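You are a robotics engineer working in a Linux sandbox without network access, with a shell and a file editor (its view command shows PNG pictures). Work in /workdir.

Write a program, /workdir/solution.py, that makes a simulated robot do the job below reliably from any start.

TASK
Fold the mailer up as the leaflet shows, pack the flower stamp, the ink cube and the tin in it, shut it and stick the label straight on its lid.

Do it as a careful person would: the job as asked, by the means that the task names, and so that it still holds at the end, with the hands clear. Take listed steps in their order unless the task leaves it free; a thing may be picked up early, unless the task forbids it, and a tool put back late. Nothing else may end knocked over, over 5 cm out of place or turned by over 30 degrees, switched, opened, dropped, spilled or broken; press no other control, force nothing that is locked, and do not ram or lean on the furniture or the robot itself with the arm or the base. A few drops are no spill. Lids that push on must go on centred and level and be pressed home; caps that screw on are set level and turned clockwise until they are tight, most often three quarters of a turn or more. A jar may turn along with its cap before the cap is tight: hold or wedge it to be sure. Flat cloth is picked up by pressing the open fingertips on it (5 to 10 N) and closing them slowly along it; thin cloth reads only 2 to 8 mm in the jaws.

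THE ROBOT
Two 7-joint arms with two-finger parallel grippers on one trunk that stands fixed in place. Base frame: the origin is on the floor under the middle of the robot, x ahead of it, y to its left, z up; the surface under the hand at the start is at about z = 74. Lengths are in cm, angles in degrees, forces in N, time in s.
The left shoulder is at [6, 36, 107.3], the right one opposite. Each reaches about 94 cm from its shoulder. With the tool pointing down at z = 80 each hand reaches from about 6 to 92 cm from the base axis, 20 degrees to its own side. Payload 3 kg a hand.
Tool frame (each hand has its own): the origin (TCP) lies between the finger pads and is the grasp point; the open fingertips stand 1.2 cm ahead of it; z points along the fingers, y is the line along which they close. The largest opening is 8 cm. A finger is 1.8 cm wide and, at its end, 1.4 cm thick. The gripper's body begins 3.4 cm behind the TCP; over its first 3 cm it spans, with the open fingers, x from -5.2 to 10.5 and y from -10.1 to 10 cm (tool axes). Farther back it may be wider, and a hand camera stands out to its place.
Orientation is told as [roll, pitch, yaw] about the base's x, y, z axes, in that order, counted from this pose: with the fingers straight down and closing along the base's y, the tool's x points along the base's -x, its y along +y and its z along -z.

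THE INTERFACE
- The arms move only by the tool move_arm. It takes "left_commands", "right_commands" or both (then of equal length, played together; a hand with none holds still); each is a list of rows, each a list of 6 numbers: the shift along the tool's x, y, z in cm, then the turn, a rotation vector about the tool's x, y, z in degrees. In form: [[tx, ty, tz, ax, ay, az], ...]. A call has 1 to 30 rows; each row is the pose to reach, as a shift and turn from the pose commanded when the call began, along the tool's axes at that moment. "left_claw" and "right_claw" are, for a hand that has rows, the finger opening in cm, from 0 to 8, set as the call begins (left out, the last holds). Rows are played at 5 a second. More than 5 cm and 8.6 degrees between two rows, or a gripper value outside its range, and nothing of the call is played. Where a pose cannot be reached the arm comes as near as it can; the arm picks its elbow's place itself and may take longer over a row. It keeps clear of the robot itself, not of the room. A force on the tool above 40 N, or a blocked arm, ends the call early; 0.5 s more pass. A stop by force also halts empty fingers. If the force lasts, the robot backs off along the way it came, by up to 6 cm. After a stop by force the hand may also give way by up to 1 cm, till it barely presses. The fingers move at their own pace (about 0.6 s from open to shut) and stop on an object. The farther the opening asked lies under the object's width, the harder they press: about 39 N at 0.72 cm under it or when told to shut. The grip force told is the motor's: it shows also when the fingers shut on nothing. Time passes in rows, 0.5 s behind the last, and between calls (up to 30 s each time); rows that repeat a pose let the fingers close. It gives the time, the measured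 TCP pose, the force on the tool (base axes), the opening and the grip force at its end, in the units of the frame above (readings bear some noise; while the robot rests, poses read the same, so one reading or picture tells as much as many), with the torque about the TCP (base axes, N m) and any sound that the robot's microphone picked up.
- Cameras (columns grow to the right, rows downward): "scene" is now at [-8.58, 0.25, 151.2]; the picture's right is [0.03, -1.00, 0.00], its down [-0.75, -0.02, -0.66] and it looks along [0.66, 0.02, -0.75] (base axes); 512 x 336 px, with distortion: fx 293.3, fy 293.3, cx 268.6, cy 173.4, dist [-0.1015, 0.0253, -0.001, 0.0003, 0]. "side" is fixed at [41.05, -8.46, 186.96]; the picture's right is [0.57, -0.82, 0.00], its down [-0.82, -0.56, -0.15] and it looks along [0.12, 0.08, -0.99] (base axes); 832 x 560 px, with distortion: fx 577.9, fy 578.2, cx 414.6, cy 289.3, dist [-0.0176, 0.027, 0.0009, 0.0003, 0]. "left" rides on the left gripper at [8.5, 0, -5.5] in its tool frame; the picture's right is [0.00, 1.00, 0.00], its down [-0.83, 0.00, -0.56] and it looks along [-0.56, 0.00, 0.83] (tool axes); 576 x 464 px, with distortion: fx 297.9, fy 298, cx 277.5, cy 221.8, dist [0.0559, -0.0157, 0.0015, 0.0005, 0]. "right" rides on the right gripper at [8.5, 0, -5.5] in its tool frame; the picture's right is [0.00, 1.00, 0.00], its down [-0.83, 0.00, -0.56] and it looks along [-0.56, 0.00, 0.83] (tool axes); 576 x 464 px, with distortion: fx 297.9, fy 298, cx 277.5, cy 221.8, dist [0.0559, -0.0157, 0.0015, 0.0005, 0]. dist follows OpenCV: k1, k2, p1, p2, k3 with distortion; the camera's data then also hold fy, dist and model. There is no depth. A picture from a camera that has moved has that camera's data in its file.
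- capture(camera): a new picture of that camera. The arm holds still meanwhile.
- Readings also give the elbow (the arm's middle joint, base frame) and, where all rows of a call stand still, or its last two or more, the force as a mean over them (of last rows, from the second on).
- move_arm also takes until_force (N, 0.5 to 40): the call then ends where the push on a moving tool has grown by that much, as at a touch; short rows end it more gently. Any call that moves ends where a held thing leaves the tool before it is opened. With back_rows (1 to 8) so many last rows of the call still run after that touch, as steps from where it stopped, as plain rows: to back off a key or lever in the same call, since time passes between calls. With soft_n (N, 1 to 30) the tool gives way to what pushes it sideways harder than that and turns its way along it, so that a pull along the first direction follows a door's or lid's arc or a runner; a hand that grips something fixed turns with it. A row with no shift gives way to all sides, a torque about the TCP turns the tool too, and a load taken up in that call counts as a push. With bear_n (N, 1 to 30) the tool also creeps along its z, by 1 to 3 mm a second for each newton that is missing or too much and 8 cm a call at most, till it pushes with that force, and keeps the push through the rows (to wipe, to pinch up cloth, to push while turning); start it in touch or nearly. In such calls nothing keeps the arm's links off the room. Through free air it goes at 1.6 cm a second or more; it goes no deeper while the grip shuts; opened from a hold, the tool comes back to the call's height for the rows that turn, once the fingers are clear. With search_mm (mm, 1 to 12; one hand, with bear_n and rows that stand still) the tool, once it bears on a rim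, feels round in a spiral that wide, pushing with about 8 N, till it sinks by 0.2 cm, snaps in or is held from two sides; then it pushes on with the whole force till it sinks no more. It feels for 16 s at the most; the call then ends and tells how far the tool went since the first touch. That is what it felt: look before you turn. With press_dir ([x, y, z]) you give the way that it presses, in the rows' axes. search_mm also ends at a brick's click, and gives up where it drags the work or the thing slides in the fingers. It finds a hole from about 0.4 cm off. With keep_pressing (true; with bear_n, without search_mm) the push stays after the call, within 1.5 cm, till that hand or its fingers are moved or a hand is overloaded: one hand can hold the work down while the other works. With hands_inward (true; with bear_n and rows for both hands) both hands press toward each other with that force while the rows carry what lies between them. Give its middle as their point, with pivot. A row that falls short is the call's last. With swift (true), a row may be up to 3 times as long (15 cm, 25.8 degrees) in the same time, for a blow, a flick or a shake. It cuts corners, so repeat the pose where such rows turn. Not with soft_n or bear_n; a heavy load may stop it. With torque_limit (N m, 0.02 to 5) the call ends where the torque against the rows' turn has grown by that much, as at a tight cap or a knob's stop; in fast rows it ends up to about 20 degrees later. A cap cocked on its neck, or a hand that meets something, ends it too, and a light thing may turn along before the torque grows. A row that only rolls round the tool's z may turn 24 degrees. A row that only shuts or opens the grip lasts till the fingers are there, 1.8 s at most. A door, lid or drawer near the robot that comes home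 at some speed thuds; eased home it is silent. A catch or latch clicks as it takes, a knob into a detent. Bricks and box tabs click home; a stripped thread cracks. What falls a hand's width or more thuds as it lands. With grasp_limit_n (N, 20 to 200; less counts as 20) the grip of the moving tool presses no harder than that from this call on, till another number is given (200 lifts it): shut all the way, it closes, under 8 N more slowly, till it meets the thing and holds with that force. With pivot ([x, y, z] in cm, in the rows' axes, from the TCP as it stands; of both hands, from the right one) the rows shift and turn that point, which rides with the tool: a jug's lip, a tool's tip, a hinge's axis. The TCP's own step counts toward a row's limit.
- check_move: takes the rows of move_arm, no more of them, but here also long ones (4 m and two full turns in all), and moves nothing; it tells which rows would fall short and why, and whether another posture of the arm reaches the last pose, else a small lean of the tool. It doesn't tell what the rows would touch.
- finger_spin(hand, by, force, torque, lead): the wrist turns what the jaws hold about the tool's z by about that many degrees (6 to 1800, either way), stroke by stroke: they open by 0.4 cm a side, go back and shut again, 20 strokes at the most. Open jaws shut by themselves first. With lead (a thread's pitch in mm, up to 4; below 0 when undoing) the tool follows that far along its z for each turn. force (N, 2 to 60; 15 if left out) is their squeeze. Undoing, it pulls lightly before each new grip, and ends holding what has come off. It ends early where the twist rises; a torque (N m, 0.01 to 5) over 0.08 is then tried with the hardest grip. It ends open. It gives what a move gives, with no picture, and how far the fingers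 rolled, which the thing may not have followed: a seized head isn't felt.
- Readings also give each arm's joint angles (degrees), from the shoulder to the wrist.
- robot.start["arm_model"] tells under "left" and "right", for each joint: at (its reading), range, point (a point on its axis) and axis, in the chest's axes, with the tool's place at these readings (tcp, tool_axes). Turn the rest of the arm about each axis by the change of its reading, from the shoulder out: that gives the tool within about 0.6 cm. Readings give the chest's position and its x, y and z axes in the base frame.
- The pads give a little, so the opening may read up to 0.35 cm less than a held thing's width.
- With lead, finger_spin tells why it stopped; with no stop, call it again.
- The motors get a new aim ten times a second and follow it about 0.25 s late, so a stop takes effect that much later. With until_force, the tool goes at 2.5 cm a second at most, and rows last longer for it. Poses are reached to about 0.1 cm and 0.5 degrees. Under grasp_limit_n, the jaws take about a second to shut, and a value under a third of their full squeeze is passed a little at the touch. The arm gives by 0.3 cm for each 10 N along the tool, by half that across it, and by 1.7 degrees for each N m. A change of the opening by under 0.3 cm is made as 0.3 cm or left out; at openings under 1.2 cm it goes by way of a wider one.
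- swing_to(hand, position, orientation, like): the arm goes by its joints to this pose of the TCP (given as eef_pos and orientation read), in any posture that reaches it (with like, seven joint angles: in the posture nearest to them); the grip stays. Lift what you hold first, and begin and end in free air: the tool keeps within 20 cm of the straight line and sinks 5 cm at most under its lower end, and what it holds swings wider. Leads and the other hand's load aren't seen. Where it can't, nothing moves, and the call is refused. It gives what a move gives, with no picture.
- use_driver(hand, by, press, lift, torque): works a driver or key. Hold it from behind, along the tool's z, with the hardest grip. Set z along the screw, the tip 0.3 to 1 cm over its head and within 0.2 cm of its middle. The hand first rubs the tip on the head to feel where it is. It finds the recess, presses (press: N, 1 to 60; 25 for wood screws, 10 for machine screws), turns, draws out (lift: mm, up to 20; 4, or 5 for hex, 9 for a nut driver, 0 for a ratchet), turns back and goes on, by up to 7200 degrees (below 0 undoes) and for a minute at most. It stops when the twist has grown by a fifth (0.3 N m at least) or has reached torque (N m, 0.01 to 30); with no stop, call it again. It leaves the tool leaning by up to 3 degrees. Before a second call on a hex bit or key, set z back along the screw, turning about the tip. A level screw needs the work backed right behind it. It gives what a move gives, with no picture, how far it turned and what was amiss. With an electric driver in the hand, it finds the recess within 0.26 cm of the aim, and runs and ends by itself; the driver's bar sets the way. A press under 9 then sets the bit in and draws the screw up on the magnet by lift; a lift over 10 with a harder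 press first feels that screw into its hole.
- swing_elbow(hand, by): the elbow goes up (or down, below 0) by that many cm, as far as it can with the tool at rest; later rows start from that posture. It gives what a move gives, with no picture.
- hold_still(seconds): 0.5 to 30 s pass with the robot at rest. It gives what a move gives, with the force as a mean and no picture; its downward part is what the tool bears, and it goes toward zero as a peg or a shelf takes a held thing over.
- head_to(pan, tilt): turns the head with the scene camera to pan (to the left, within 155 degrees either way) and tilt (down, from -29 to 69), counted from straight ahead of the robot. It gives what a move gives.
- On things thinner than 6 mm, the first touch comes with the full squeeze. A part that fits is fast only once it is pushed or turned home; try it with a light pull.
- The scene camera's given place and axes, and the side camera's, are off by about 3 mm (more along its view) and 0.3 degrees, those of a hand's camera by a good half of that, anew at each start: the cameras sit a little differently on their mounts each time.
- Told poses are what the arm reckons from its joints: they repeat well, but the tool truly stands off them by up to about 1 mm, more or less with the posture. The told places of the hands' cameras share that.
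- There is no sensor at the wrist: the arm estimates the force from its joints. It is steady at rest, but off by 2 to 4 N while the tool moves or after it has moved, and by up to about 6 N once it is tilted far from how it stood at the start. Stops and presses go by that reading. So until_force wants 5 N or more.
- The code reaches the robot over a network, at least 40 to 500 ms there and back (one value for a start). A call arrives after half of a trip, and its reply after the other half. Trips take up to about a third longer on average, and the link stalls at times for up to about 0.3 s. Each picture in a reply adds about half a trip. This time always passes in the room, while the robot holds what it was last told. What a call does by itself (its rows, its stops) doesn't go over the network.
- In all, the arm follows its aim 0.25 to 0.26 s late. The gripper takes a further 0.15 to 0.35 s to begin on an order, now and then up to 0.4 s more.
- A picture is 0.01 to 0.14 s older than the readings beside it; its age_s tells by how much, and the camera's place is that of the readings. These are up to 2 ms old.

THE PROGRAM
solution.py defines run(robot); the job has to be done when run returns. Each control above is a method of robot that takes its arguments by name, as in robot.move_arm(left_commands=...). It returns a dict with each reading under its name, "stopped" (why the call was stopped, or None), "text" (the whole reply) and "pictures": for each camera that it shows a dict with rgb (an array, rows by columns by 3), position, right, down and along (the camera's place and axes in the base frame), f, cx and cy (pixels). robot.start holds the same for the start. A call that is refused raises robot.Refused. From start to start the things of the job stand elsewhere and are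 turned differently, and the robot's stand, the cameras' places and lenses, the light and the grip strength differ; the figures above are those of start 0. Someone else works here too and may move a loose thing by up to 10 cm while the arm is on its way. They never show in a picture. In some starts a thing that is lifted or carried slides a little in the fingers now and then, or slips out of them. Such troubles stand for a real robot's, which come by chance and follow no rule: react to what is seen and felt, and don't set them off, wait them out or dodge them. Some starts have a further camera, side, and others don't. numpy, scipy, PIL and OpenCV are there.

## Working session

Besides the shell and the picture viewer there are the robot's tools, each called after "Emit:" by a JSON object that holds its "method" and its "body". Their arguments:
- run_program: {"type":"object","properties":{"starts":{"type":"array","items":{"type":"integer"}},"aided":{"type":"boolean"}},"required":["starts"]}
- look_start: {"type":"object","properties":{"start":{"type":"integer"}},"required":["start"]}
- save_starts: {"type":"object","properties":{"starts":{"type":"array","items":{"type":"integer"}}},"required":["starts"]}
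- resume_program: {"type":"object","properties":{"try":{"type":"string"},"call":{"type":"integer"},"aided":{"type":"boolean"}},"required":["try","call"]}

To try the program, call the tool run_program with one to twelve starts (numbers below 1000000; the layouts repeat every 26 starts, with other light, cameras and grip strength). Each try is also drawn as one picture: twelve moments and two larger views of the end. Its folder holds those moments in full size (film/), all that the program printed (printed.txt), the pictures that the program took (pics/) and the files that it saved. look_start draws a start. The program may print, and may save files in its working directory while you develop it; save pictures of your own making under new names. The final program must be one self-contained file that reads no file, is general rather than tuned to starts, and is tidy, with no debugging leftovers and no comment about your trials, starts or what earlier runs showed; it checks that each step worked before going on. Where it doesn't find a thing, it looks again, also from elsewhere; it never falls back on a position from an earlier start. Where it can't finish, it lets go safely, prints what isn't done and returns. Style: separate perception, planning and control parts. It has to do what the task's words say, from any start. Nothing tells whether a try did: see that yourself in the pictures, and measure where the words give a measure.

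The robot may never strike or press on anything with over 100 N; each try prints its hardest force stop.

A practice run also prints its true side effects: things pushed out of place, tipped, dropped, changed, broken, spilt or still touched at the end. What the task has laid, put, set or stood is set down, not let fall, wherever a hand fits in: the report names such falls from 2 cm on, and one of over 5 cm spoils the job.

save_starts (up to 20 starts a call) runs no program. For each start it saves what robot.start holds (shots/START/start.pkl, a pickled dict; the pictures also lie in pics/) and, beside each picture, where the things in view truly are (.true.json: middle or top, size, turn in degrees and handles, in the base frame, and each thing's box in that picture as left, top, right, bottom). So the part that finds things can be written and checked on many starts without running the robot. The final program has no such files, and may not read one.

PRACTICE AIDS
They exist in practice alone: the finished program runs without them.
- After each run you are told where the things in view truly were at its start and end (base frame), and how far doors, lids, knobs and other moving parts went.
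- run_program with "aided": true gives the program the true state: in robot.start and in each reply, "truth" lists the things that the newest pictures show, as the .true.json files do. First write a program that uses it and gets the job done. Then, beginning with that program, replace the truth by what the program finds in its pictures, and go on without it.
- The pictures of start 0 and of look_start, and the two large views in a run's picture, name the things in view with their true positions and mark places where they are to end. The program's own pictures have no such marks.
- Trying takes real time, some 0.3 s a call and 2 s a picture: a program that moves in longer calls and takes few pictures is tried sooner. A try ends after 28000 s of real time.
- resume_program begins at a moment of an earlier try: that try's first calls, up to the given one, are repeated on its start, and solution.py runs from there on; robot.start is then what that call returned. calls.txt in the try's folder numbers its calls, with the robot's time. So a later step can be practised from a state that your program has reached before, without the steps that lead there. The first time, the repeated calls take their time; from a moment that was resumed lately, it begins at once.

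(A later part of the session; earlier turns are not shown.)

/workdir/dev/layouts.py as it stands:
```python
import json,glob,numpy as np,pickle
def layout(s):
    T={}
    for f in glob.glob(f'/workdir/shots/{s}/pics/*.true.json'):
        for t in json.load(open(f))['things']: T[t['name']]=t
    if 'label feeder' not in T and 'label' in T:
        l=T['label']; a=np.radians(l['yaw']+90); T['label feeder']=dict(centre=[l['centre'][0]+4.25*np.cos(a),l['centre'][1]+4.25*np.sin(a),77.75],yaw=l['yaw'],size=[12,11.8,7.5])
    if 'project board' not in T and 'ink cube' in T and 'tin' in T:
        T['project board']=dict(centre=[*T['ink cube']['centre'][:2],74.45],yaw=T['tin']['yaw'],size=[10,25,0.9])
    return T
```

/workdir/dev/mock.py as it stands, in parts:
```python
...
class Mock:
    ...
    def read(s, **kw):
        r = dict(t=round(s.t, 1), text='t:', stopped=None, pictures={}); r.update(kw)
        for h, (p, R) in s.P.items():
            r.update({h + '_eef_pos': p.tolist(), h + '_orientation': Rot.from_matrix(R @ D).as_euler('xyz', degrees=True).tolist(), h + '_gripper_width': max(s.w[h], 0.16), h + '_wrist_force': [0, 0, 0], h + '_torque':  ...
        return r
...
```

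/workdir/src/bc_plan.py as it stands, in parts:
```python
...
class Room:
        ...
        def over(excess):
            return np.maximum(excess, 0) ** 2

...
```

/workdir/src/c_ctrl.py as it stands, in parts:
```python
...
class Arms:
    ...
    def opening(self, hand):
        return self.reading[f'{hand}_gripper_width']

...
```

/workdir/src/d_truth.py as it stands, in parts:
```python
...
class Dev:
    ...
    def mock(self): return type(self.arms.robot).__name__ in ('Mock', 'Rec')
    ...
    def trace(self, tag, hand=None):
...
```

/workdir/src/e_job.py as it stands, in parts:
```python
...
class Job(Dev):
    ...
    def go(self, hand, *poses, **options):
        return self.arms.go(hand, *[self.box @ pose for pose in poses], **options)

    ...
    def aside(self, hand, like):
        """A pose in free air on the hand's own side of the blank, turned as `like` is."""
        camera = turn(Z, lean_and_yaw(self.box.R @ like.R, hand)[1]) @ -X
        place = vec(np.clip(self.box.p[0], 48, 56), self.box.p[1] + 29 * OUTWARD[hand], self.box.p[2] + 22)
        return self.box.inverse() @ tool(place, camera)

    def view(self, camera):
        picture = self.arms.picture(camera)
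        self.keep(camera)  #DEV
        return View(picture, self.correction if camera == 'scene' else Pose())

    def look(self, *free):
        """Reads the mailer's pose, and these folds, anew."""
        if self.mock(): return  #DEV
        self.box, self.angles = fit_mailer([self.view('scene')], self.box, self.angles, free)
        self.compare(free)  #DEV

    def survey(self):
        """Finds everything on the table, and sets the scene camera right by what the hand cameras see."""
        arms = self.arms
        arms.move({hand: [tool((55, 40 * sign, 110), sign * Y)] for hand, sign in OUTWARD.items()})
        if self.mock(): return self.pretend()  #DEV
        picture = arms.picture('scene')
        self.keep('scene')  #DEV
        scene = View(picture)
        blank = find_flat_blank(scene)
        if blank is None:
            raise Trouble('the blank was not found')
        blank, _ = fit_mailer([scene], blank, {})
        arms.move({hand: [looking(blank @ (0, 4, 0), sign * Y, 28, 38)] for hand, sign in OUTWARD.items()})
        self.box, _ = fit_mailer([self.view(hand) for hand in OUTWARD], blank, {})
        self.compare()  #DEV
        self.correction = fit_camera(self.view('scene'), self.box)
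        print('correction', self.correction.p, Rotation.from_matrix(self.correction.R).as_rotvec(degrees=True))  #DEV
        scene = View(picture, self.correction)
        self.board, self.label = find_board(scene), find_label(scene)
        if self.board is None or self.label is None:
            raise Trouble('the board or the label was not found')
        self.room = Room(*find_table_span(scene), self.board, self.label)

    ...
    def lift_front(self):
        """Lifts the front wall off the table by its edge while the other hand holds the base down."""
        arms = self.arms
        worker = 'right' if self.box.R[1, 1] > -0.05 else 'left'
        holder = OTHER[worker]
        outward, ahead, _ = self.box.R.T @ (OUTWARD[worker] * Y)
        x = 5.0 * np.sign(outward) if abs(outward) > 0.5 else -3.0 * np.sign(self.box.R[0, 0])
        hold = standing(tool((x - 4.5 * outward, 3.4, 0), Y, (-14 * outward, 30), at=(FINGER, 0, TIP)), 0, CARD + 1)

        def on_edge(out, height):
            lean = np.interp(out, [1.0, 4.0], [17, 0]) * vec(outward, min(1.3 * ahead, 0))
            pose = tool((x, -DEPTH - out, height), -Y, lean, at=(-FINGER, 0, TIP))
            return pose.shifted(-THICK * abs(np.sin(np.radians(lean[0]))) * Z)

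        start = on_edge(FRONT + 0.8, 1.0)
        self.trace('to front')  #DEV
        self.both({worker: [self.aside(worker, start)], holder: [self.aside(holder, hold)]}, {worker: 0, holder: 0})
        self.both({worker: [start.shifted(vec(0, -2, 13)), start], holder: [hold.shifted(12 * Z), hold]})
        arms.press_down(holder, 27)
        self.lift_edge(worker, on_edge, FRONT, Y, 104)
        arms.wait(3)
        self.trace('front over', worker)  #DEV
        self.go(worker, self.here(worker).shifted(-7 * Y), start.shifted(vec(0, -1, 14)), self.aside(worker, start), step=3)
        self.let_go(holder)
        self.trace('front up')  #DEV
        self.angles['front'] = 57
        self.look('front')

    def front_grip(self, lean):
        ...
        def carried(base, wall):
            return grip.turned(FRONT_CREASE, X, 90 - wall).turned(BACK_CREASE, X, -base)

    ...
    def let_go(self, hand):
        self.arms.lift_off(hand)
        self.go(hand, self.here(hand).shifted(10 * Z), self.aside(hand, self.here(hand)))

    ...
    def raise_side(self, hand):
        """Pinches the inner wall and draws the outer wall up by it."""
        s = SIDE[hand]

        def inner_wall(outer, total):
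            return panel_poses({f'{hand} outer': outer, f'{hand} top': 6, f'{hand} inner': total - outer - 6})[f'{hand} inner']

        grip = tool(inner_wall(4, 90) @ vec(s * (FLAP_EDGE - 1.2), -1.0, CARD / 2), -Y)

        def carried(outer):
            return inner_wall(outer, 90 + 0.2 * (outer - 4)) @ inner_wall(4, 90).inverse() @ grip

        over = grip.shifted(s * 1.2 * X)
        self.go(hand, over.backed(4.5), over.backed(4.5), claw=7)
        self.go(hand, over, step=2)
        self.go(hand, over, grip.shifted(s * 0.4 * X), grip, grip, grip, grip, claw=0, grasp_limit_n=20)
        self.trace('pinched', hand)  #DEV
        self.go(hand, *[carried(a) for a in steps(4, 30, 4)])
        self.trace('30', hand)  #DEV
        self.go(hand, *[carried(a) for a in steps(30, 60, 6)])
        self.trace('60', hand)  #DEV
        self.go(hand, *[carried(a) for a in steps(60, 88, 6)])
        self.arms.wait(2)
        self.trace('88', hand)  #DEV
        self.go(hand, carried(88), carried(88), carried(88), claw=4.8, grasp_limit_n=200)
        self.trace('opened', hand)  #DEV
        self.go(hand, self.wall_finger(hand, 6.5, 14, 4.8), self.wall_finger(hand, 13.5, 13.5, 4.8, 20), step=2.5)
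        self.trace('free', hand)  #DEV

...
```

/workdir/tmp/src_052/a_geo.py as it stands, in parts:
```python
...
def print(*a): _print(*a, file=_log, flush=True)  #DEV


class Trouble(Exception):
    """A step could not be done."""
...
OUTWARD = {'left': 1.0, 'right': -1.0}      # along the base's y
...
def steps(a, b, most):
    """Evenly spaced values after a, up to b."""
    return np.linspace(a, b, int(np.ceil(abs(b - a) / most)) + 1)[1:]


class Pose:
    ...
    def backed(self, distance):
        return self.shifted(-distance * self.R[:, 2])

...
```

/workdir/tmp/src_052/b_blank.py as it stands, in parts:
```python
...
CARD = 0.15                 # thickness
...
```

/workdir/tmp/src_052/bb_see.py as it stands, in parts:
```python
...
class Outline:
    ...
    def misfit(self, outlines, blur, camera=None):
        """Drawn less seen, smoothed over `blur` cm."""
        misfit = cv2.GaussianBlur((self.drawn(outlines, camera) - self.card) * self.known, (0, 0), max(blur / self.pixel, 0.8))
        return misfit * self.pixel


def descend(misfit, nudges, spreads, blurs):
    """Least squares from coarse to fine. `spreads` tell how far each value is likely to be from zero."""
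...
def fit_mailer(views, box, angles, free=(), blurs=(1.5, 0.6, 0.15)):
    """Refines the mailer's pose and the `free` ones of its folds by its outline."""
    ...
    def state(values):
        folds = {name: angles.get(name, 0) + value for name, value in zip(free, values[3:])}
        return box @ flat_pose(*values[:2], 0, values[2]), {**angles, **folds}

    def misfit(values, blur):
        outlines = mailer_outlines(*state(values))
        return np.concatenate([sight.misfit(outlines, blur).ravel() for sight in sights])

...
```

```bash
cd /workdir && cat src/bb_see.py src/bc_plan.py; cat S T L
```

```text
# ---------------------------------------------------------------------------
# Perception
# ---------------------------------------------------------------------------

TABLE = 74.0
BOARD_TOP = TABLE + 0.9
LABEL_HEIGHT = TABLE + 7.5
BOARD_SIZE, FEEDER_SIZE, LABEL_SIZE, STAMP_SIZE = (10.0, 25.0), (12.0, 11.8), (5.6, 8.0), (5.0, 3.2)
FEEDER_BEHIND = 4.25        # from the label's middle to the feeder's
PINK, BLUE, GREY = vec(17, 30), vec(-35, 42), vec(-12, 23)      # hues against the table's wood


def ramp(values, low, high):
    return np.clip((values - low) / (high - low), 0, 1)


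class View:
    """A picture without lens distortion, in tones that don't depend on the light:
    redness, blueness and brightness, each in per cent over the table's wood."""

    def __init__(self, picture, correction=Pose()):
        left, _, right = np.linalg.svd(np.column_stack([picture['right'], picture['down'], picture['along']]))
        self.pose = Pose(picture['position'], left @ right) @ correction
        self.lens = np.array([[picture['f'], 0, picture['cx']], [0, picture.get('fy', picture['f']), picture['cy']], [0, 0, 1.0]])
        rgb = cv2.undistort(np.float32(picture['rgb']), self.lens, np.float64(picture.get('dist', np.zeros(5))))
        self.rgb = rgb  #DEV
        red, green, blue = np.moveaxis(100 * np.log(cv2.GaussianBlur(rgb, (0, 0), 0.6) + 4), -1, 0)
        self.tones = np.dstack([red - green, blue - green, green])
        table = self.from_above(TABLE, (58, 0), (30, 70), 0.5)[0].reshape(-1, 3)
        wood = table[(table[:, 0] - table[:, 1] > 20) & (table[:, 0] + table[:, 1] < 5) & (table[:, 2] > 400)]
        if len(wood) < 50:
            raise Trouble('the table is not in view')
        self.tones -= np.median(wood, axis=0)

    def pixels(self, points, pose=None):
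        local = (pose or self.pose).inverse() @ points
        return (local / np.maximum(local[..., 2:], 0.1) @ self.lens.T)[..., :2]

    def from_above(self, height, middle, reach, grain):
        """The tones on a level plane, rows along x and columns along y, and the cells' places."""
        xs, ys = (m + np.arange(-r, r, grain) for m, r in zip(middle, np.broadcast_to(reach, 2)))
        places = np.dstack(np.meshgrid(xs, ys, indexing='ij'))
        pixels = np.float32(self.pixels(np.dstack([places, np.full(places.shape[:2], height)])))
        return cv2.remap(self.tones, pixels, None, cv2.INTER_LINEAR, borderValue=(0, 0, -300)), places


def hue_near(tones, hue, tolerance):
    return np.linalg.norm(tones[..., :2] - hue, axis=-1) < tolerance


def card_and_wood(tones):
    """How far each tone is card rather than wood, and whether it is one of the two at all."""
    share = tones[..., :2] @ PINK / (PINK @ PINK)
    astray = tones[..., :2] @ unit((-PINK[1], PINK[0]))
    known = (astray < 11) & (astray > -18) & (tones[..., 2] > -150)
    return np.float32(ramp(share, 0.2, 0.8)), cv2.erode(np.float32(known), np.ones((3, 3)))


def largest_patch(mask):
    count, labels, stats, _ = cv2.connectedComponentsWithStats(np.uint8(mask))
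    return labels == 1 + stats[1:, cv2.CC_STAT_AREA].argmax() if count > 1 else np.zeros_like(mask, bool)


def rectangle(size, middle=(0, 0)):
    return lambda x, y: (abs(x - middle[0]) < size[0] / 2) & (abs(y - middle[1]) < size[1] / 2)


def disc(radius):
    return lambda x, y: np.hypot(x, y) < radius


def best_match(feature, places, inside, around, reach, yaws):
    """Where, and turned how, the feature stands out most within one shape against a larger one.
    Returns the contrast, the place and the yaw."""
    grain = places[1, 0, 0] - places[0, 0, 0]
    ticks = np.arange(-round(reach / grain), round(reach / grain) + 1) * grain
    cells = np.dstack(np.meshgrid(ticks, ticks, indexing='ij'))
    found = []
    for yaw in yaws:
        local = np.moveaxis(cells @ turn(Z, yaw)[:2, :2], -1, 0)
        core, rim = inside(*local), around(*local) & ~inside(*local)
        contrast = cv2.filter2D(np.float32(feature), -1, np.float32(core / core.sum() - rim / rim.sum()),
                                borderType=cv2.BORDER_REPLICATE)
        found.append((contrast.max(), places[np.unravel_index(contrast.argmax(), contrast.shape)], yaw))
    return max(found, key=lambda match: match[0])


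def find_table_span(scene):
    """The x of the table's front edge, and that of the leaflet's foot."""
    tones, places = scene.from_above(TABLE, (62, 0), (47, 40), 0.5)
    xs, (card, known) = places[:, 0, 0], card_and_wood(tones)
    top = np.mean((known > 0) & (tones[..., 2] > -30 - 20 * card), axis=1)
    edge = xs[np.argmax(cv2.blur(top, (1, 9)).ravel() > 0.55)]
    paper = cv2.erode(np.uint8(hue_near(tones, GREY, 10) & (tones[..., 2] > -15)), np.ones((3, 3)))
    wide = (paper.sum(axis=1) > 20) & (xs > edge + 42)
    return edge, xs[np.argmax(wide)] - 1.5 if wide.any() else xs[-1]


def find_board(scene):
    tones, places = scene.from_above(BOARD_TOP, (57, 25), (35, 45), 0.4)
    contrast, place, yaw = best_match(hue_near(tones, BLUE, 14), places, rectangle(BOARD_SIZE),
                                      rectangle(np.add(BOARD_SIZE, 4)), 17, range(0, 180, 4))
    return flat_pose(*place, BOARD_TOP, yaw) if contrast > 0.3 else None


def find_label(view, near=None):
    """The label on its dark feeder, its y pointing away from its free end."""
    feeder = rectangle((10, 10), (0, FEEDER_BEHIND))
    if near is None:
        tones, places = view.from_above(LABEL_HEIGHT, (57, -35), 33, 0.3)
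        contrast, place, yaw = best_match(np.clip(tones[..., 2], -60, 40), places, rectangle(LABEL_SIZE), feeder, 11,
                                          range(-150, -29, 4))
        return flat_pose(*place, LABEL_HEIGHT, yaw) if contrast > 50 else None
    tones, places = view.from_above(LABEL_HEIGHT, near.p[:2], 8, 0.05)
    paper = cv2.morphologyEx(np.uint8(hue_near(tones, GREY, 13) & (tones[..., 2] > 0)), cv2.MORPH_CLOSE, np.ones((9, 9)))
    contrast, place, yaw = best_match(paper, places, rectangle(LABEL_SIZE), rectangle(np.add(LABEL_SIZE, 1)), 6,
                                      near.yaw + np.arange(-12, 12.1, 0.5))
    return flat_pose(*place, LABEL_HEIGHT, yaw) if contrast > 0.6 else None


def find_item(view, name, near, reach):
    """The pose of a thing's top, looked for round a point at the height of that top."""
    tones, places = view.from_above(near[2], near[:2], reach, 0.1)
    red, blue, bright = np.moveaxis(tones, -1, 0)
    lit = bright > -130
    if name == 'tin':
        match = best_match(hue_near(tones, GREY, 13) & (bright > -15), places, disc(1.7), disc(2.8), 3, [0])
    elif name == 'ink cube':
        match = best_match((blue > 56) & (red > -10) & lit, places, rectangle((3.4, 3.4)), rectangle((4.4, 4.4)), 3.3, range(0, 90, 2))
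    else:
        match = best_match((red > 36) & (blue > 0) & (blue < 60) & lit, places, disc(1.1), disc(1.6), 2, [0])
    contrast, place, yaw = match
    if contrast < 0.4:
        return None
    if name == 'flower stamp':
        yaw = max(range(0, 180, 2), key=lambda yaw: edge_strength(view, flat_pose(*place, near[2], yaw), STAMP_SIZE))
    return flat_pose(*place, near[2], yaw)


def edge_strength(view, pose, size):
    """How sharply the tones change across the outline of a level rectangle."""
    ticks, half = np.linspace(-0.8, 0.8, 12), np.divide(size, 2)
    rings = [[(sign * (half[0] + out), t * half[1], 0) for sign in (1, -1) for t in ticks]
             + [(t * half[0], sign * (half[1] + out), 0) for sign in (1, -1) for t in ticks] for out in (-0.2, 0.2)]
    inner, outer = cv2.remap(view.tones, np.float32(view.pixels(pose @ rings)), None, cv2.INTER_LINEAR)
    return np.sqrt(np.linalg.norm(inner - outer, axis=1)).mean()


def find_flat_blank(scene):
    """A first guess at the pose of the flat blank."""
    tones, places = scene.from_above(TABLE, (58, 0), (36, 50), 0.5)
    card, known = card_and_wood(tones)
    outlines = [np.float32(outline) for _, _, _, outline in PANELS.values()]

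    def blank(x, y):
        sheet = np.zeros((130, 130), np.uint8)
        for outline in outlines:
            cv2.fillPoly(sheet, [np.int32(outline * 2 + 65.5)], 1)
        return cv2.remap(sheet, np.float32(x * 2 + 65), np.float32(y * 2 + 65), cv2.INTER_NEAREST) > 0

    contrast, place, yaw = best_match(card * known, places, blank, rectangle((48, 48), (0, 8.5)), 40, range(-180, 180, 5))
    return flat_pose(*place, TABLE, yaw) if contrast > 0.5 else None


class Outline:
    """Compares the card seen in a view with the outline that the mailer would have."""

    def __init__(self, view, box):
        self.view = view
        corners = view.pixels(box @ [(x, y, z) for x in (-26, 26) for y in (-17, 34) for z in (0, 22)])
        size = view.tones.shape[1::-1]
        self.first, last = (np.clip(bound, 0, size).astype(int) for bound in (corners.min(axis=0), corners.max(axis=0)))
        self.card, self.known = card_and_wood(view.tones[self.first[1]:last[1], self.first[0]:last[0]])
        self.pixel = np.linalg.norm(view.pose.p - box.p) / view.lens[0, 0]

    def drawn(self, outlines, camera=None):
        sheet = np.zeros(np.multiply(self.card.shape, 3), np.uint8)
        for outline in outlines:
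            corners = (self.view.pixels(outline, camera) - self.first) * 3 + 1
            cv2.fillPoly(sheet, [np.int32(np.clip(corners, -9000, 9000) * 16)], 255, shift=4)
        return np.float32(cv2.resize(sheet, self.card.shape[::-1], interpolation=cv2.INTER_AREA)) / 255

    def misfit(self, outlines, blur, camera=None):
        """Drawn less seen, smoothed over `blur` cm."""
        misfit = cv2.GaussianBlur((self.drawn(outlines, camera) - self.card) * self.known, (0, 0), max(blur / self.pixel, 0.8))
        return misfit * self.pixel


def descend(misfit, nudges, spreads, blurs):
    """Least squares from coarse to fine. `spreads` tell how far each value is likely to be from zero."""
    values = np.zeros(len(nudges))
    for blur in blurs:
        for _ in range(5):
            now = misfit(values, blur)
            slopes = np.array([(misfit(values + nudge, blur) - misfit(values - nudge, blur)) / (2 * nudge.sum())
                               for nudge in np.diag(nudges)])
            weights = np.diag((0.3 / np.asarray(spreads)) ** 2)
            change = -np.linalg.solve(slopes @ slopes.T + weights, slopes @ now + weights @ values)
            values += change
            if np.all(abs(change) < 0.15 * np.asarray(nudges)):
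                break
    return values


def mailer_outlines(box, angles):
    return [box @ outline for outline in panel_outlines(angles).values()]


def fit_mailer(views, box, angles, free=(), blurs=(1.5, 0.6, 0.15)):
    """Refines the mailer's pose and the `free` ones of its folds by its outline."""
    sights = [Outline(view, box) for view in views]

    def state(values):
        folds = {name: angles.get(name, 0) + value for name, value in zip(free, values[3:])}
        return box @ flat_pose(*values[:2], 0, values[2]), {**angles, **folds}

    def misfit(values, blur):
        outlines = mailer_outlines(*state(values))
        return np.concatenate([sight.misfit(outlines, blur).ravel() for sight in sights])

    return state(descend(misfit, [0.15, 0.15, 0.5] + [2.0] * len(free), [3, 3, 10] + [25] * len(free), blurs))


def fit_camera(view, box):
    """The correction of a camera's pose that makes it see the flat blank at `box`."""
    sight, outlines = Outline(view, box), mailer_outlines(box, {})

    def correction(values):
        return Pose(values[:3], Rotation.from_rotvec(values[3:], degrees=True).as_matrix())

    def misfit(values, blur):
        return 3 * sight.misfit(outlines, blur, view.pose @ correction(values)).ravel()

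    return correction(descend(misfit, [0.15, 0.15, 0.6, 0.1, 0.1, 0.5], [0.3, 0.3, 0.5, 0.3, 0.3, 0.3], (0.8, 0.15)))


# ---------------------------------------------------------------------------
# Planning: where the work is done
# ---------------------------------------------------------------------------

BOARD_SHIFT = 3.8           # little enough to leave the board in its place
WORK_YAW = -90.0            # the front wall faces the robot
# Zones (x from, to, y from, to) in the blank's frame that the card or the hands need. The hands pass over
# the low board, but not over the feeder. The left half is folded at one place, the rest at a second.
BLANK_ZONES = [(-21.5, 21.5, -6, 6), (-14, 14, -12, 22), (-8, 8, 22, 29.5)]
FIRST_LOW_ZONES = BLANK_ZONES + [(-25.3, -21, -2, 6)]
FIRST_HIGH_ZONES = BLANK_ZONES + [(0, 23, -14, 10), (20, 30, -3, 1)]
SECOND_LOW_ZONES = [(-11, 22, -12, 12)]
SECOND_HIGH_ZONES = [(0, 26, -14, -4), (0, 34, -4, 2.5), (0, 32, 2.5, 12), (0, 19, 12, 16)]


def footprint(pose, size):
    ticks = np.linspace(-0.5, 0.5, 9)
    return (pose @ [(size[0] * a, size[1] * b, 0) for a in ticks for b in ticks])[:, :2]


def intrusion(zones, stands, points, margin=1.5):
    """For each stand (x, y, yaw) of the blank, how deep the points come into its zones."""
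    stands = np.asarray(stands, float)
    dx, dy = (points[:, k] - stands[..., k, None] for k in (0, 1))
    cos, sin = np.cos(np.radians(stands[..., 2:])), np.sin(np.radians(stands[..., 2:]))
    x, y = cos * dx + sin * dy, cos * dy - sin * dx
    depths = [np.minimum(np.minimum(x - x0, x1 - x), np.minimum(y - y0, y1 - y)).max(axis=-1) for x0, x1, y0, y1 in zones]
    return np.maximum(np.max(depths, axis=0) + margin, 0)


class Room:
    """What stands round the mailer."""

    def __init__(self, edge, leaflet, board, label):
        self.edge, self.leaflet = edge, leaflet
        self.set_board(board)
        self.feeder = footprint(label @ Pose((0, FEEDER_BEHIND - 1, 0)), np.add(FEEDER_SIZE, (0, 2)))

    def set_board(self, board):
        self.board = footprint(board, BOARD_SIZE)

    def make_room(self, box):
        """The shift of the board, if one is needed, that frees the blank at `box` and leaves most room for the work."""
        def cramped(shift):
            board = self.board + shift[:2]
            overlap = intrusion(BLANK_ZONES, (*box.p[:2], box.yaw), board, margin=0.3)
            return 20 * overlap + self.rated_places(board)[0][1] + 1.5 * shift.any() + max(self.edge - board[:, 0].min(), 0)

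        return min([np.zeros(3)] + [turn(Z, a) @ Y * BOARD_SHIFT for a in range(-60, 61, 20)], key=cramped)

    def places(self):
        return [place for place, _ in self.rated_places(self.board)]

    def rated_places(self, board):
        """The two places that leave the hands most room within their reach, each with how cramped it is."""
        x, y = (grid.ravel() for grid in np.meshgrid(np.arange(38, 54, 0.5), np.arange(-20, 18, 0.5)))
        stands = np.column_stack([x, y, np.full(len(x), WORK_YAW)])

        def over(excess):
            return np.maximum(excess, 0) ** 2

        first = (intrusion(FIRST_LOW_ZONES, stands, board) ** 2 + intrusion(FIRST_HIGH_ZONES, stands, self.feeder) ** 2
                 + 3 * over(41.5 + 0.6 * np.maximum(abs(y) - 8, 0) - x) + 3 * over(x - 49.5 + 0.6 * np.maximum(abs(y + 4) - 7, 0))
                 + 2 * over(self.edge + 7 - x) + over(x + 33 - self.leaflet) + 0.02 * (x - 46) ** 2 + 0.01 * (y + 3) ** 2)
        second = (intrusion(SECOND_LOW_ZONES, stands, board) ** 2 + intrusion(SECOND_HIGH_ZONES, stands, self.feeder) ** 2
                  + 3 * over(39 + 0.4 * np.maximum(abs(y - 2) - 6, 0) - x) + 3 * over(x - 50) + 3 * over(abs(y - 4) - 12)
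                  + 2 * over(self.edge + 7.5 - x) + 0.03 * (x - 47) ** 2 + 0.01 * (y - 1) ** 2)
        self.costs = first.min(), second.min()  #DEV
        return [(flat_pose(*stands[cost.argmin(), :2], TABLE, WORK_YAW), cost.min()) for cost in (first, second)]

    def way(self, start, goal):
        """Poses by which the blank is drawn from start to goal without sweeping anything along."""
        a, b = vec(*start.p[:2], wrapped(start.yaw, goal.yaw)), vec(*goal.p[:2], goal.yaw)
        shifts = np.arange(-12, 12.1, 2)
        stops = np.array([(a + b) / 2 + (dx, dy, share * (b - a)[2])
                          for dx in shifts for dy in shifts for share in (-0.5, -0.25, 0, 0.25, 0.5)])[:, None]
        shares = np.linspace(0.125, 1, 8)[:, None]
        ways = np.concatenate([a + (stops - a) * shares, stops + (b - stops) * shares], axis=1)
        leaflet = np.column_stack([np.full(21, self.leaflet), np.linspace(-30, 30, 21)])
        cost = sum(intrusion(BLANK_ZONES, ways, points) ** 2 for points in (self.board, self.feeder, leaflet)).sum(axis=1)
        cost += (np.maximum(max(self.edge + 7, 40) - ways[..., 0], 0) ** 2).sum(axis=1)
        cost += 0.01 * (((stops[:, 0] - (a + b) / 2) * (1, 1, 0.2)) ** 2).sum(axis=1)
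        self.costs += (cost.min(),)  #DEV
        return [flat_pose(x, y, TABLE, yaw) for x, y, yaw in ways[cost.argmin()]]
#!/bin/bash
# S run pattern starts...
r=$(printf %03d $1); pat=$2; shift 2
for s in "$@"; do echo "--- $s"; grep -E "$pat|>>|Trouble|Error|TRUTH" runs/${r}_start$s/log.txt | sed -E "s/  +/ /g; s/ q=.*//; s/f~-?[0-9]+ ?//; s/b~-?[0-9]+ ?//; s/ w=0.0//; s/squeeze/s/; s/\[ /[/g; s/'(line|e) [0-9]+, in /'/g; s/\(the readings are.*//" | cut -c1-${W:-130} | tr '\n' ';' | sed 's/; s /, /g; s/;/\n/g'; done
#!/bin/bash
# T run start lines [from pattern]
f=/workdir/runs/$(printf %03d $1)_start$2/log.txt
echo "--- $1/$2"; if [ -n "$4" ]; then sed -n "/$4/,\$p" $f | head -$3; else tail -$3 $f; fi | sed -E "s/ q=.*//; s/  +/ /g; s/'(line|e) [0-9]+, in /'/g; s/\[ /[/g" | cut -c1-${W:-260}
#!/bin/bash
# show log of the latest run
d=$(ls -d /workdir/runs/* | tail -${1:-1} | head -1); echo $d $(date +%T); cat $d/log.txt | cut -c1-${2:-200}
```

```bash
cd /workdir && cat dev/runmock.py && cat dev/mock.py | head -150
```

```text
import sys, os; sys.path.insert(0, '/workdir/dev'); os.chdir('/workdir/tmp')
from mock import Mock
from multiprocessing import Pool
def one(n):
    g = {}; exec(open('/workdir/solution.py').read().replace("open('log.txt', 'w')", "__import__('sys').stdout"), g)
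    m = Mock(n); g['run'](m); return f"{n} ({m.T['mailer']['yaw']:.0f}) t={m.t:.0f} " + m.summary(float(os.environ.get('LIM', 2)))
if __name__ == '__main__':
    for r in Pool(2).imap(one, [int(a) for a in sys.argv[1:]] or range(26)): print(r)
"""kinematic stand-in for the robot: reach, arm against arm, hands against the room"""
import sys, os, numpy as np
sys.path.insert(0, '/workdir/dev')
from layouts import layout
from chk import Kin, hand_world, _S, cKDTree, Rot, poly_dist
import pickle
D = np.diag([-1., 1, -1])
def boxdist(P, t, top):
    a = np.radians(t['yaw']); q = (P[:, :2] - t['centre'][:2]) @ np.array([[np.cos(a), -np.sin(a)], [np.sin(a), np.cos(a)]])
    d = np.column_stack([np.abs(q) - np.array(t['size'][:2]) / 2, P[:, 2] - top])
    return np.linalg.norm(np.maximum(d, 0), axis=1) + np.minimum(d.max(1), 0)
class Mock:
    class Refused(Exception): pass
    def __init__(s, n):
        s.start = pickle.load(open(f'/workdir/shots/{n}/start.pkl', 'rb')); s.T = layout(n); s.t = 0; s.tag = ''; s.worst = {}; s.panels = None
        s.K = {h: Kin(s.start['arm_model'][h]) for h in ('left', 'right')}; s.q = {h: s.K[h].at.copy() for h in s.K}
        s.P = {h: (np.array(s.start[h + '_eef_pos']), Rot.from_euler('xyz', s.start[h + '_orientation'], degrees=True).as_matrix() @ D) for h in s.K}
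        s.w = {h: 8.0 for h in s.K}; s.cache = {}
    def note(s, what, v):
        k = (s.tag, what); s.worst[k] = min(s.worst.get(k, 1e9), v)
    def read(s, **kw):
        r = dict(t=round(s.t, 1), text='t:', stopped=None, pictures={}); r.update(kw)
        for h, (p, R) in s.P.items():
            r.update({h + '_eef_pos': p.tolist(), h + '_orientation': Rot.from_matrix(R @ D).as_euler('xyz', degrees=True).tolist(), h + '_gripper_width': max(s.w[h], 0.16), h + '_wrist_force': [0, 0, 0], h + '_torque': [0, 0, 0], h + '_finger_force': 25, h + '_joint angles': s.q[h].tolist()})
        return r
    def check(s, moved):
        for h in s.K:
            if h in moved or h not in s.cache:
                s.q[h], e = s.K[h].ik(*s.P[h], s.q[h], it=14)
                s.note(h[0] + '.reach', -e + 3 if e > 0.3 else 9); m = np.minimum(s.q[h] - s.K[h].rng[:, 0], s.K[h].rng[:, 1] - s.q[h]); s.note(f'{h[0]}.j{m.argmin() + 1}', m.min() / 2)
                parts = hand_world(*s.P[h], round(s.w[h] * 2) / 2); A = np.vstack([v[::3] for v in parts.values()]); S = s.K[h].spheres(s.q[h]); s.cache[h] = (A, S, cKDTree(A))
                B = np.vstack([v for k, v in parts.items() if k != 'finger']); s.note(h[0] + '.table', B[:, 2].min() - 74 + 1); s.note(h[0] + '.tip', (parts['finger'][:, 2].min() - 74) * 10 + 3)
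                for n, top in (('label feeder', 81.6), ('project board', 76.7)):
                    if n in s.T: s.note(h[0] + '.' + n.split()[1], min(boxdist(A, s.T[n], top).min(), (boxdist(S[:, :3], s.T[n], top) - S[:, 3]).min()))
        (A, S, TA), (B, U, TB) = s.cache['left'], s.cache['right']
        s.note('arms', min((np.linalg.norm(S[:, None, :3] - U[None, :, :3], axis=2) - S[:, None, 3] - U[None, :, 3]).min(), (TA.query(U[:, :3])[0] - U[:, 3]).min(), (TB.query(S[:, :3])[0] - S[:, 3]).min()))
        s.note('hands', TA.query(B, distance_upper_bound=4)[0].min() + 1)
    def move_arm(s, until_force=None, **kw):
        rows = {h: kw[h + '_commands'] for h in s.K if h + '_commands' in kw}; P0 = dict(s.P)
        for h in rows: s.w[h] = kw.get(h + '_claw', s.w[h])
        for n in ('tin', 'ink cube', 'flower stamp'):
            if kw.get('left_claw') == 0 and np.linalg.norm(s.P['left'][0] - s.T[n]['centre']) < 1.5: s.w['left'] = s.T[n]['size'][0]
        if kw.get('bear_n') == 9 and 'left' in rows:
            d = P0['left'][1] @ np.array(rows['left'][-1][:3])
            for n in ('project board', 'tin', 'ink cube', 'flower stamp'): s.T[n]['centre'] = list(np.add(s.T[n]['centre'], d))
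        for k in range(len(next(iter(rows.values())))):
            for h in rows:
                r = np.array(rows[h][k]); p, R = P0[h]; new = (p + R @ r[:3], R @ Rot.from_rotvec(r[3:], degrees=True).as_matrix())
                assert np.linalg.norm(new[0] - s.P[h][0]) <= 5 and np.degrees(Rot.from_matrix(new[1].T @ s.P[h][1]).magnitude()) <= 8.6, (s.tag, 'row too long')
                s.P[h] = new; low = hand_world(*new, round(s.w[h] * 2) / 2)['finger'][:, 2].min()
                if until_force and low < 74.05:
                    s.P[h] = (new[0] + [0, 0, 74.05 - low], new[1]); s.check(rows); s.t += 1
                    return s.read(stopped='touch', text='t: as was asked')
            s.t += 0.2; s.check(rows)
        s.t += 0.7
        return s.read(stopped='touch', text='t: as was asked') if until_force and until_force < 9 else s.read()
    def swing_to(s, hand, position, orientation, like):
        s.P[hand] = (np.array(position), Rot.from_euler('xyz', orientation, degrees=True).as_matrix() @ D); q = np.array(like, float)
        s.K[hand].home = q; s.q[hand], e = s.K[hand].ik(*s.P[hand], q); s.t += 4; s.check([hand])
        return s.read()
    def hold_still(s, seconds): s.t += seconds + 0.2; return s.read()
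    def summary(s, lim=2.0):
        return '; '.join(f'{t}:{w} {v:.1f}' for (t, w), v in s.worst.items() if v < lim and 'tip' not in w and not ('board' in w and (t in ('hover', 'gripped', '') or 'board slid' in t)) and not ('feeder' in w and t in ('swung', 'at label') and v > 0.5))
```

```bash
cd /workdir && mkdir -p tmp/src_056 && cp src/* tmp/src_056/ && python3 - <<'E'
import re
p='src/bb_see.py'; s=open(p).read()
s=s.replace('''    """Refines the mailer's pose and the `free` ones of its folds by its outline."""''','''    """Refines the mailer's pose and the `free` ones of its folds by its outline. Also gives the misfit that is left."""''')
s=s.replace('''    return state(descend(misfit, [0.15, 0.15, 0.5] + [2.0] * len(free), [3, 3, 10] + [25] * len(free), blurs))
''','''    best = descend(misfit, [0.15, 0.15, 0.5] + [2.0] * len(free), [3, 3, 10] + [25] * len(free), blurs)
    return Fit(*state(best), np.sum(misfit(best, 0.4) ** 2))
''')
s=s.replace('''PINK, BLUE, GREY =''','''Fit = namedtuple('Fit', 'box angles misfit')
PINK, BLUE, GREY =''')
open(p,'w').write(s)
p='src/e_job.py'; s=open(p).read()
s=s.replace('''    def look(self, *free):
        """Reads the mailer's pose, and these folds, anew."""
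        if self.mock(): return  #DEV
        self.box, self.angles = fit_mailer([self.view('scene')], self.box, self.angles, free)
''','''    def look(self, *free, guesses=({},)):
        """Reads the mailer's pose, and these folds, anew. It tries each of the guesses at the folds."""
        if self.mock(): return self.angles.update(guesses[0])  #DEV
        views = [self.view('scene')]
        fits = [fit_mailer(views, self.box, {**self.angles, **guess}, free) for guess in guesses]
        print('   misfits', [round(float(fit.misfit), 1) for fit in fits])  #DEV
        self.box, self.angles, _ = min(fits, key=lambda fit: fit.misfit)
''')
s=s.replace("blank, _ = fit_mailer([scene], blank, {})","blank = fit_mailer([scene], blank, {}).box")
s=s.replace("self.box, _ = fit_mailer([self.view(hand) for hand in OUTWARD], blank, {})","self.box = fit_mailer([self.view(hand) for hand in OUTWARD], blank, {}).box")
s=s.replace('''        self.angles['front'] = 57
        self.look('front')
''','''
    def raise_front(self):
        for _ in range(3):
            try:
                self.lift_front()
            except Trouble:
                self.draw_back()
            self.look('front', guesses=({'front': 55}, {'front': 10}))
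            if self.angles['front'] > 40:
                return
        raise Trouble('the front wall did not rise')

    def draw_back(self):
        """Takes both hands up and aside."""
        for hand in OUTWARD:
            self.let_go(hand)
''')
s=s.replace('''        self.trace('pinched', hand)  #DEV
        self.go(hand, *[carried(a) for a in steps(4, 30, 4)])''','''        self.trace('pinched', hand)  #DEV
        if self.arms.opening(hand) < CARD / 2:
            self.go(hand, grip, grip, over.backed(5), claw=7, grasp_limit_n=200)
            raise Trouble('the side flap did not rise')
        self.go(hand, *[carried(a) for a in steps(4, 30, 4)])''')
open(p,'w').write(s)
E
sed -i 's/survey clear_board lift_front place_blank first_half/survey clear_board raise_front place_blank first_half/' build
grep -n "fit_mailer" dev/*.py | head; ./build all && OMP_NUM_THREADS=1 LIM=0.75 python3 dev/runmock.py 0 22 18 6 3 12 19 9
```

```text
   swung 659.4 None [21.35241042253742, -0.46488831989487184, -19.57810046954143, 141.16336600976595, 125.76029886509326, 18.52557580751089, -49.45324804359738]
   swung 674.6 None [44.519420840749746, 8.730775278719658, 2.6236169637245506, 133.0948815307665, -94.27248864289508, 35.67131027725439, -141.5230872031261]
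   swung 684.6 None [12.963752827875787, 14.3221246946521, -24.13821615046735, 125.36682963048801, 95.53264110749068, 37.21592403678264, -32.29320217580165]
   swung 699.8 None [39.031665896988926, 9.441324054896924, 1.0915921211392856, 132.01346838382315, -99.87351825330876, 31.144239661494908, -141.23971543633297]
   swung 657.4 None [26.559615728492123, 0.5394038171318778, -18.04987175729198, 139.9897506930799, 126.40693818640214, 18.22196371757691, -49.322214822007574]
   swung 693.6 None [65.6101751072344, 57.39540540484314, -3.5894040644512946, 54.57635375770094, -52.6436042438773, 70.24254147137955, 12.827001908488855]
   swung 708.8 None [49.94863693946005, -4.310977579505697, -13.08835220118057, 148.93730094322066, -108.71135689893653, 30.698035696528947, 45.50311106473472]
   swung 672.6 None [48.991378319306264, 13.185760227612409, 4.285257415290129, 127.10497606112159, -87.90600679398717, 39.90543818838923, -144.08473313780047]
   swung 655.4 None [10.497818773850497, -3.626950547125571, -22.325920781449536, 143.21072032193365, 142.46609547397077, 13.884718968160836, -61.70186358198812]
   swung 670.6 None [40.13752621439475, 2.0209482119866715, 1.000712801303396, 141.58852835336606, -102.26028504359508, 32.06163947696763, -137.3868571506605]
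   swung 659.3 None [14.966319129195778, -17.48969265825586, -20.0663778015402, 159.4905677403391, 106.79466754410335, 23.961251896362977, -46.41698586180899]
   swung 674.5 None [48.29594987659061, 10.619687942789698, 3.8679918520402636, 130.59239681926957, -89.6555663253581, 39.009224502909916, -142.66750167422603]
   swung 682.4 None [15.702021020471223, -34.75670786273561, -18.29393025068795, 170.39623089994666, 140.35756061882702, 8.72894122155733, -68.3970350774137]
   swung 697.6 None [46.38478088565583, 11.801874976580736, 3.4071465834366137, 128.99675989590006, -90.9369339810778, 37.502776043052144, -143.37968519015556]
   swung 687.5 None [69.12394054160082, 41.94974444900765, -4.209071639995377, 81.1750791008764, -60.0713626098125, 55.97633084275124, 17.83574136689082]
   swung 702.7 None [50.31288316823696, -4.936282394473567, -12.937832787277816, 149.68201320522866, -108.35340839195726, 31.125907409923723, 45.50394697149728]
0 (-125) t=707 
22 (-118) t=732 
18 (-96) t=741 
6 (-91) t=705 
3 (-177) t=703 pinched again:l.board 0.5; away:l.board 0.7; at back ear:l.board 0.7
12 (138) t=707 edge beyond 0.15 floor 0.01:arms 0.7; 36:arms -0.5; 64:arms 0.0; behind:arms -2.4; front over:arms -0.9
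19 (-81) t=730 free:l.board -0.2; away:l.board 0.3; away:r.feeder 0.0; at back ear:l.board 0.5; front righted:l.board -0.1; 64:l.board 0.4; to tin:l.reach -7.0; to tin:l.j4 0.0; hover:l.reach -3.4; hover:l.j4 0.0; gripped:l.reach -6.6; gripped:l.j4 0.0
9 (-64) t=735 
```

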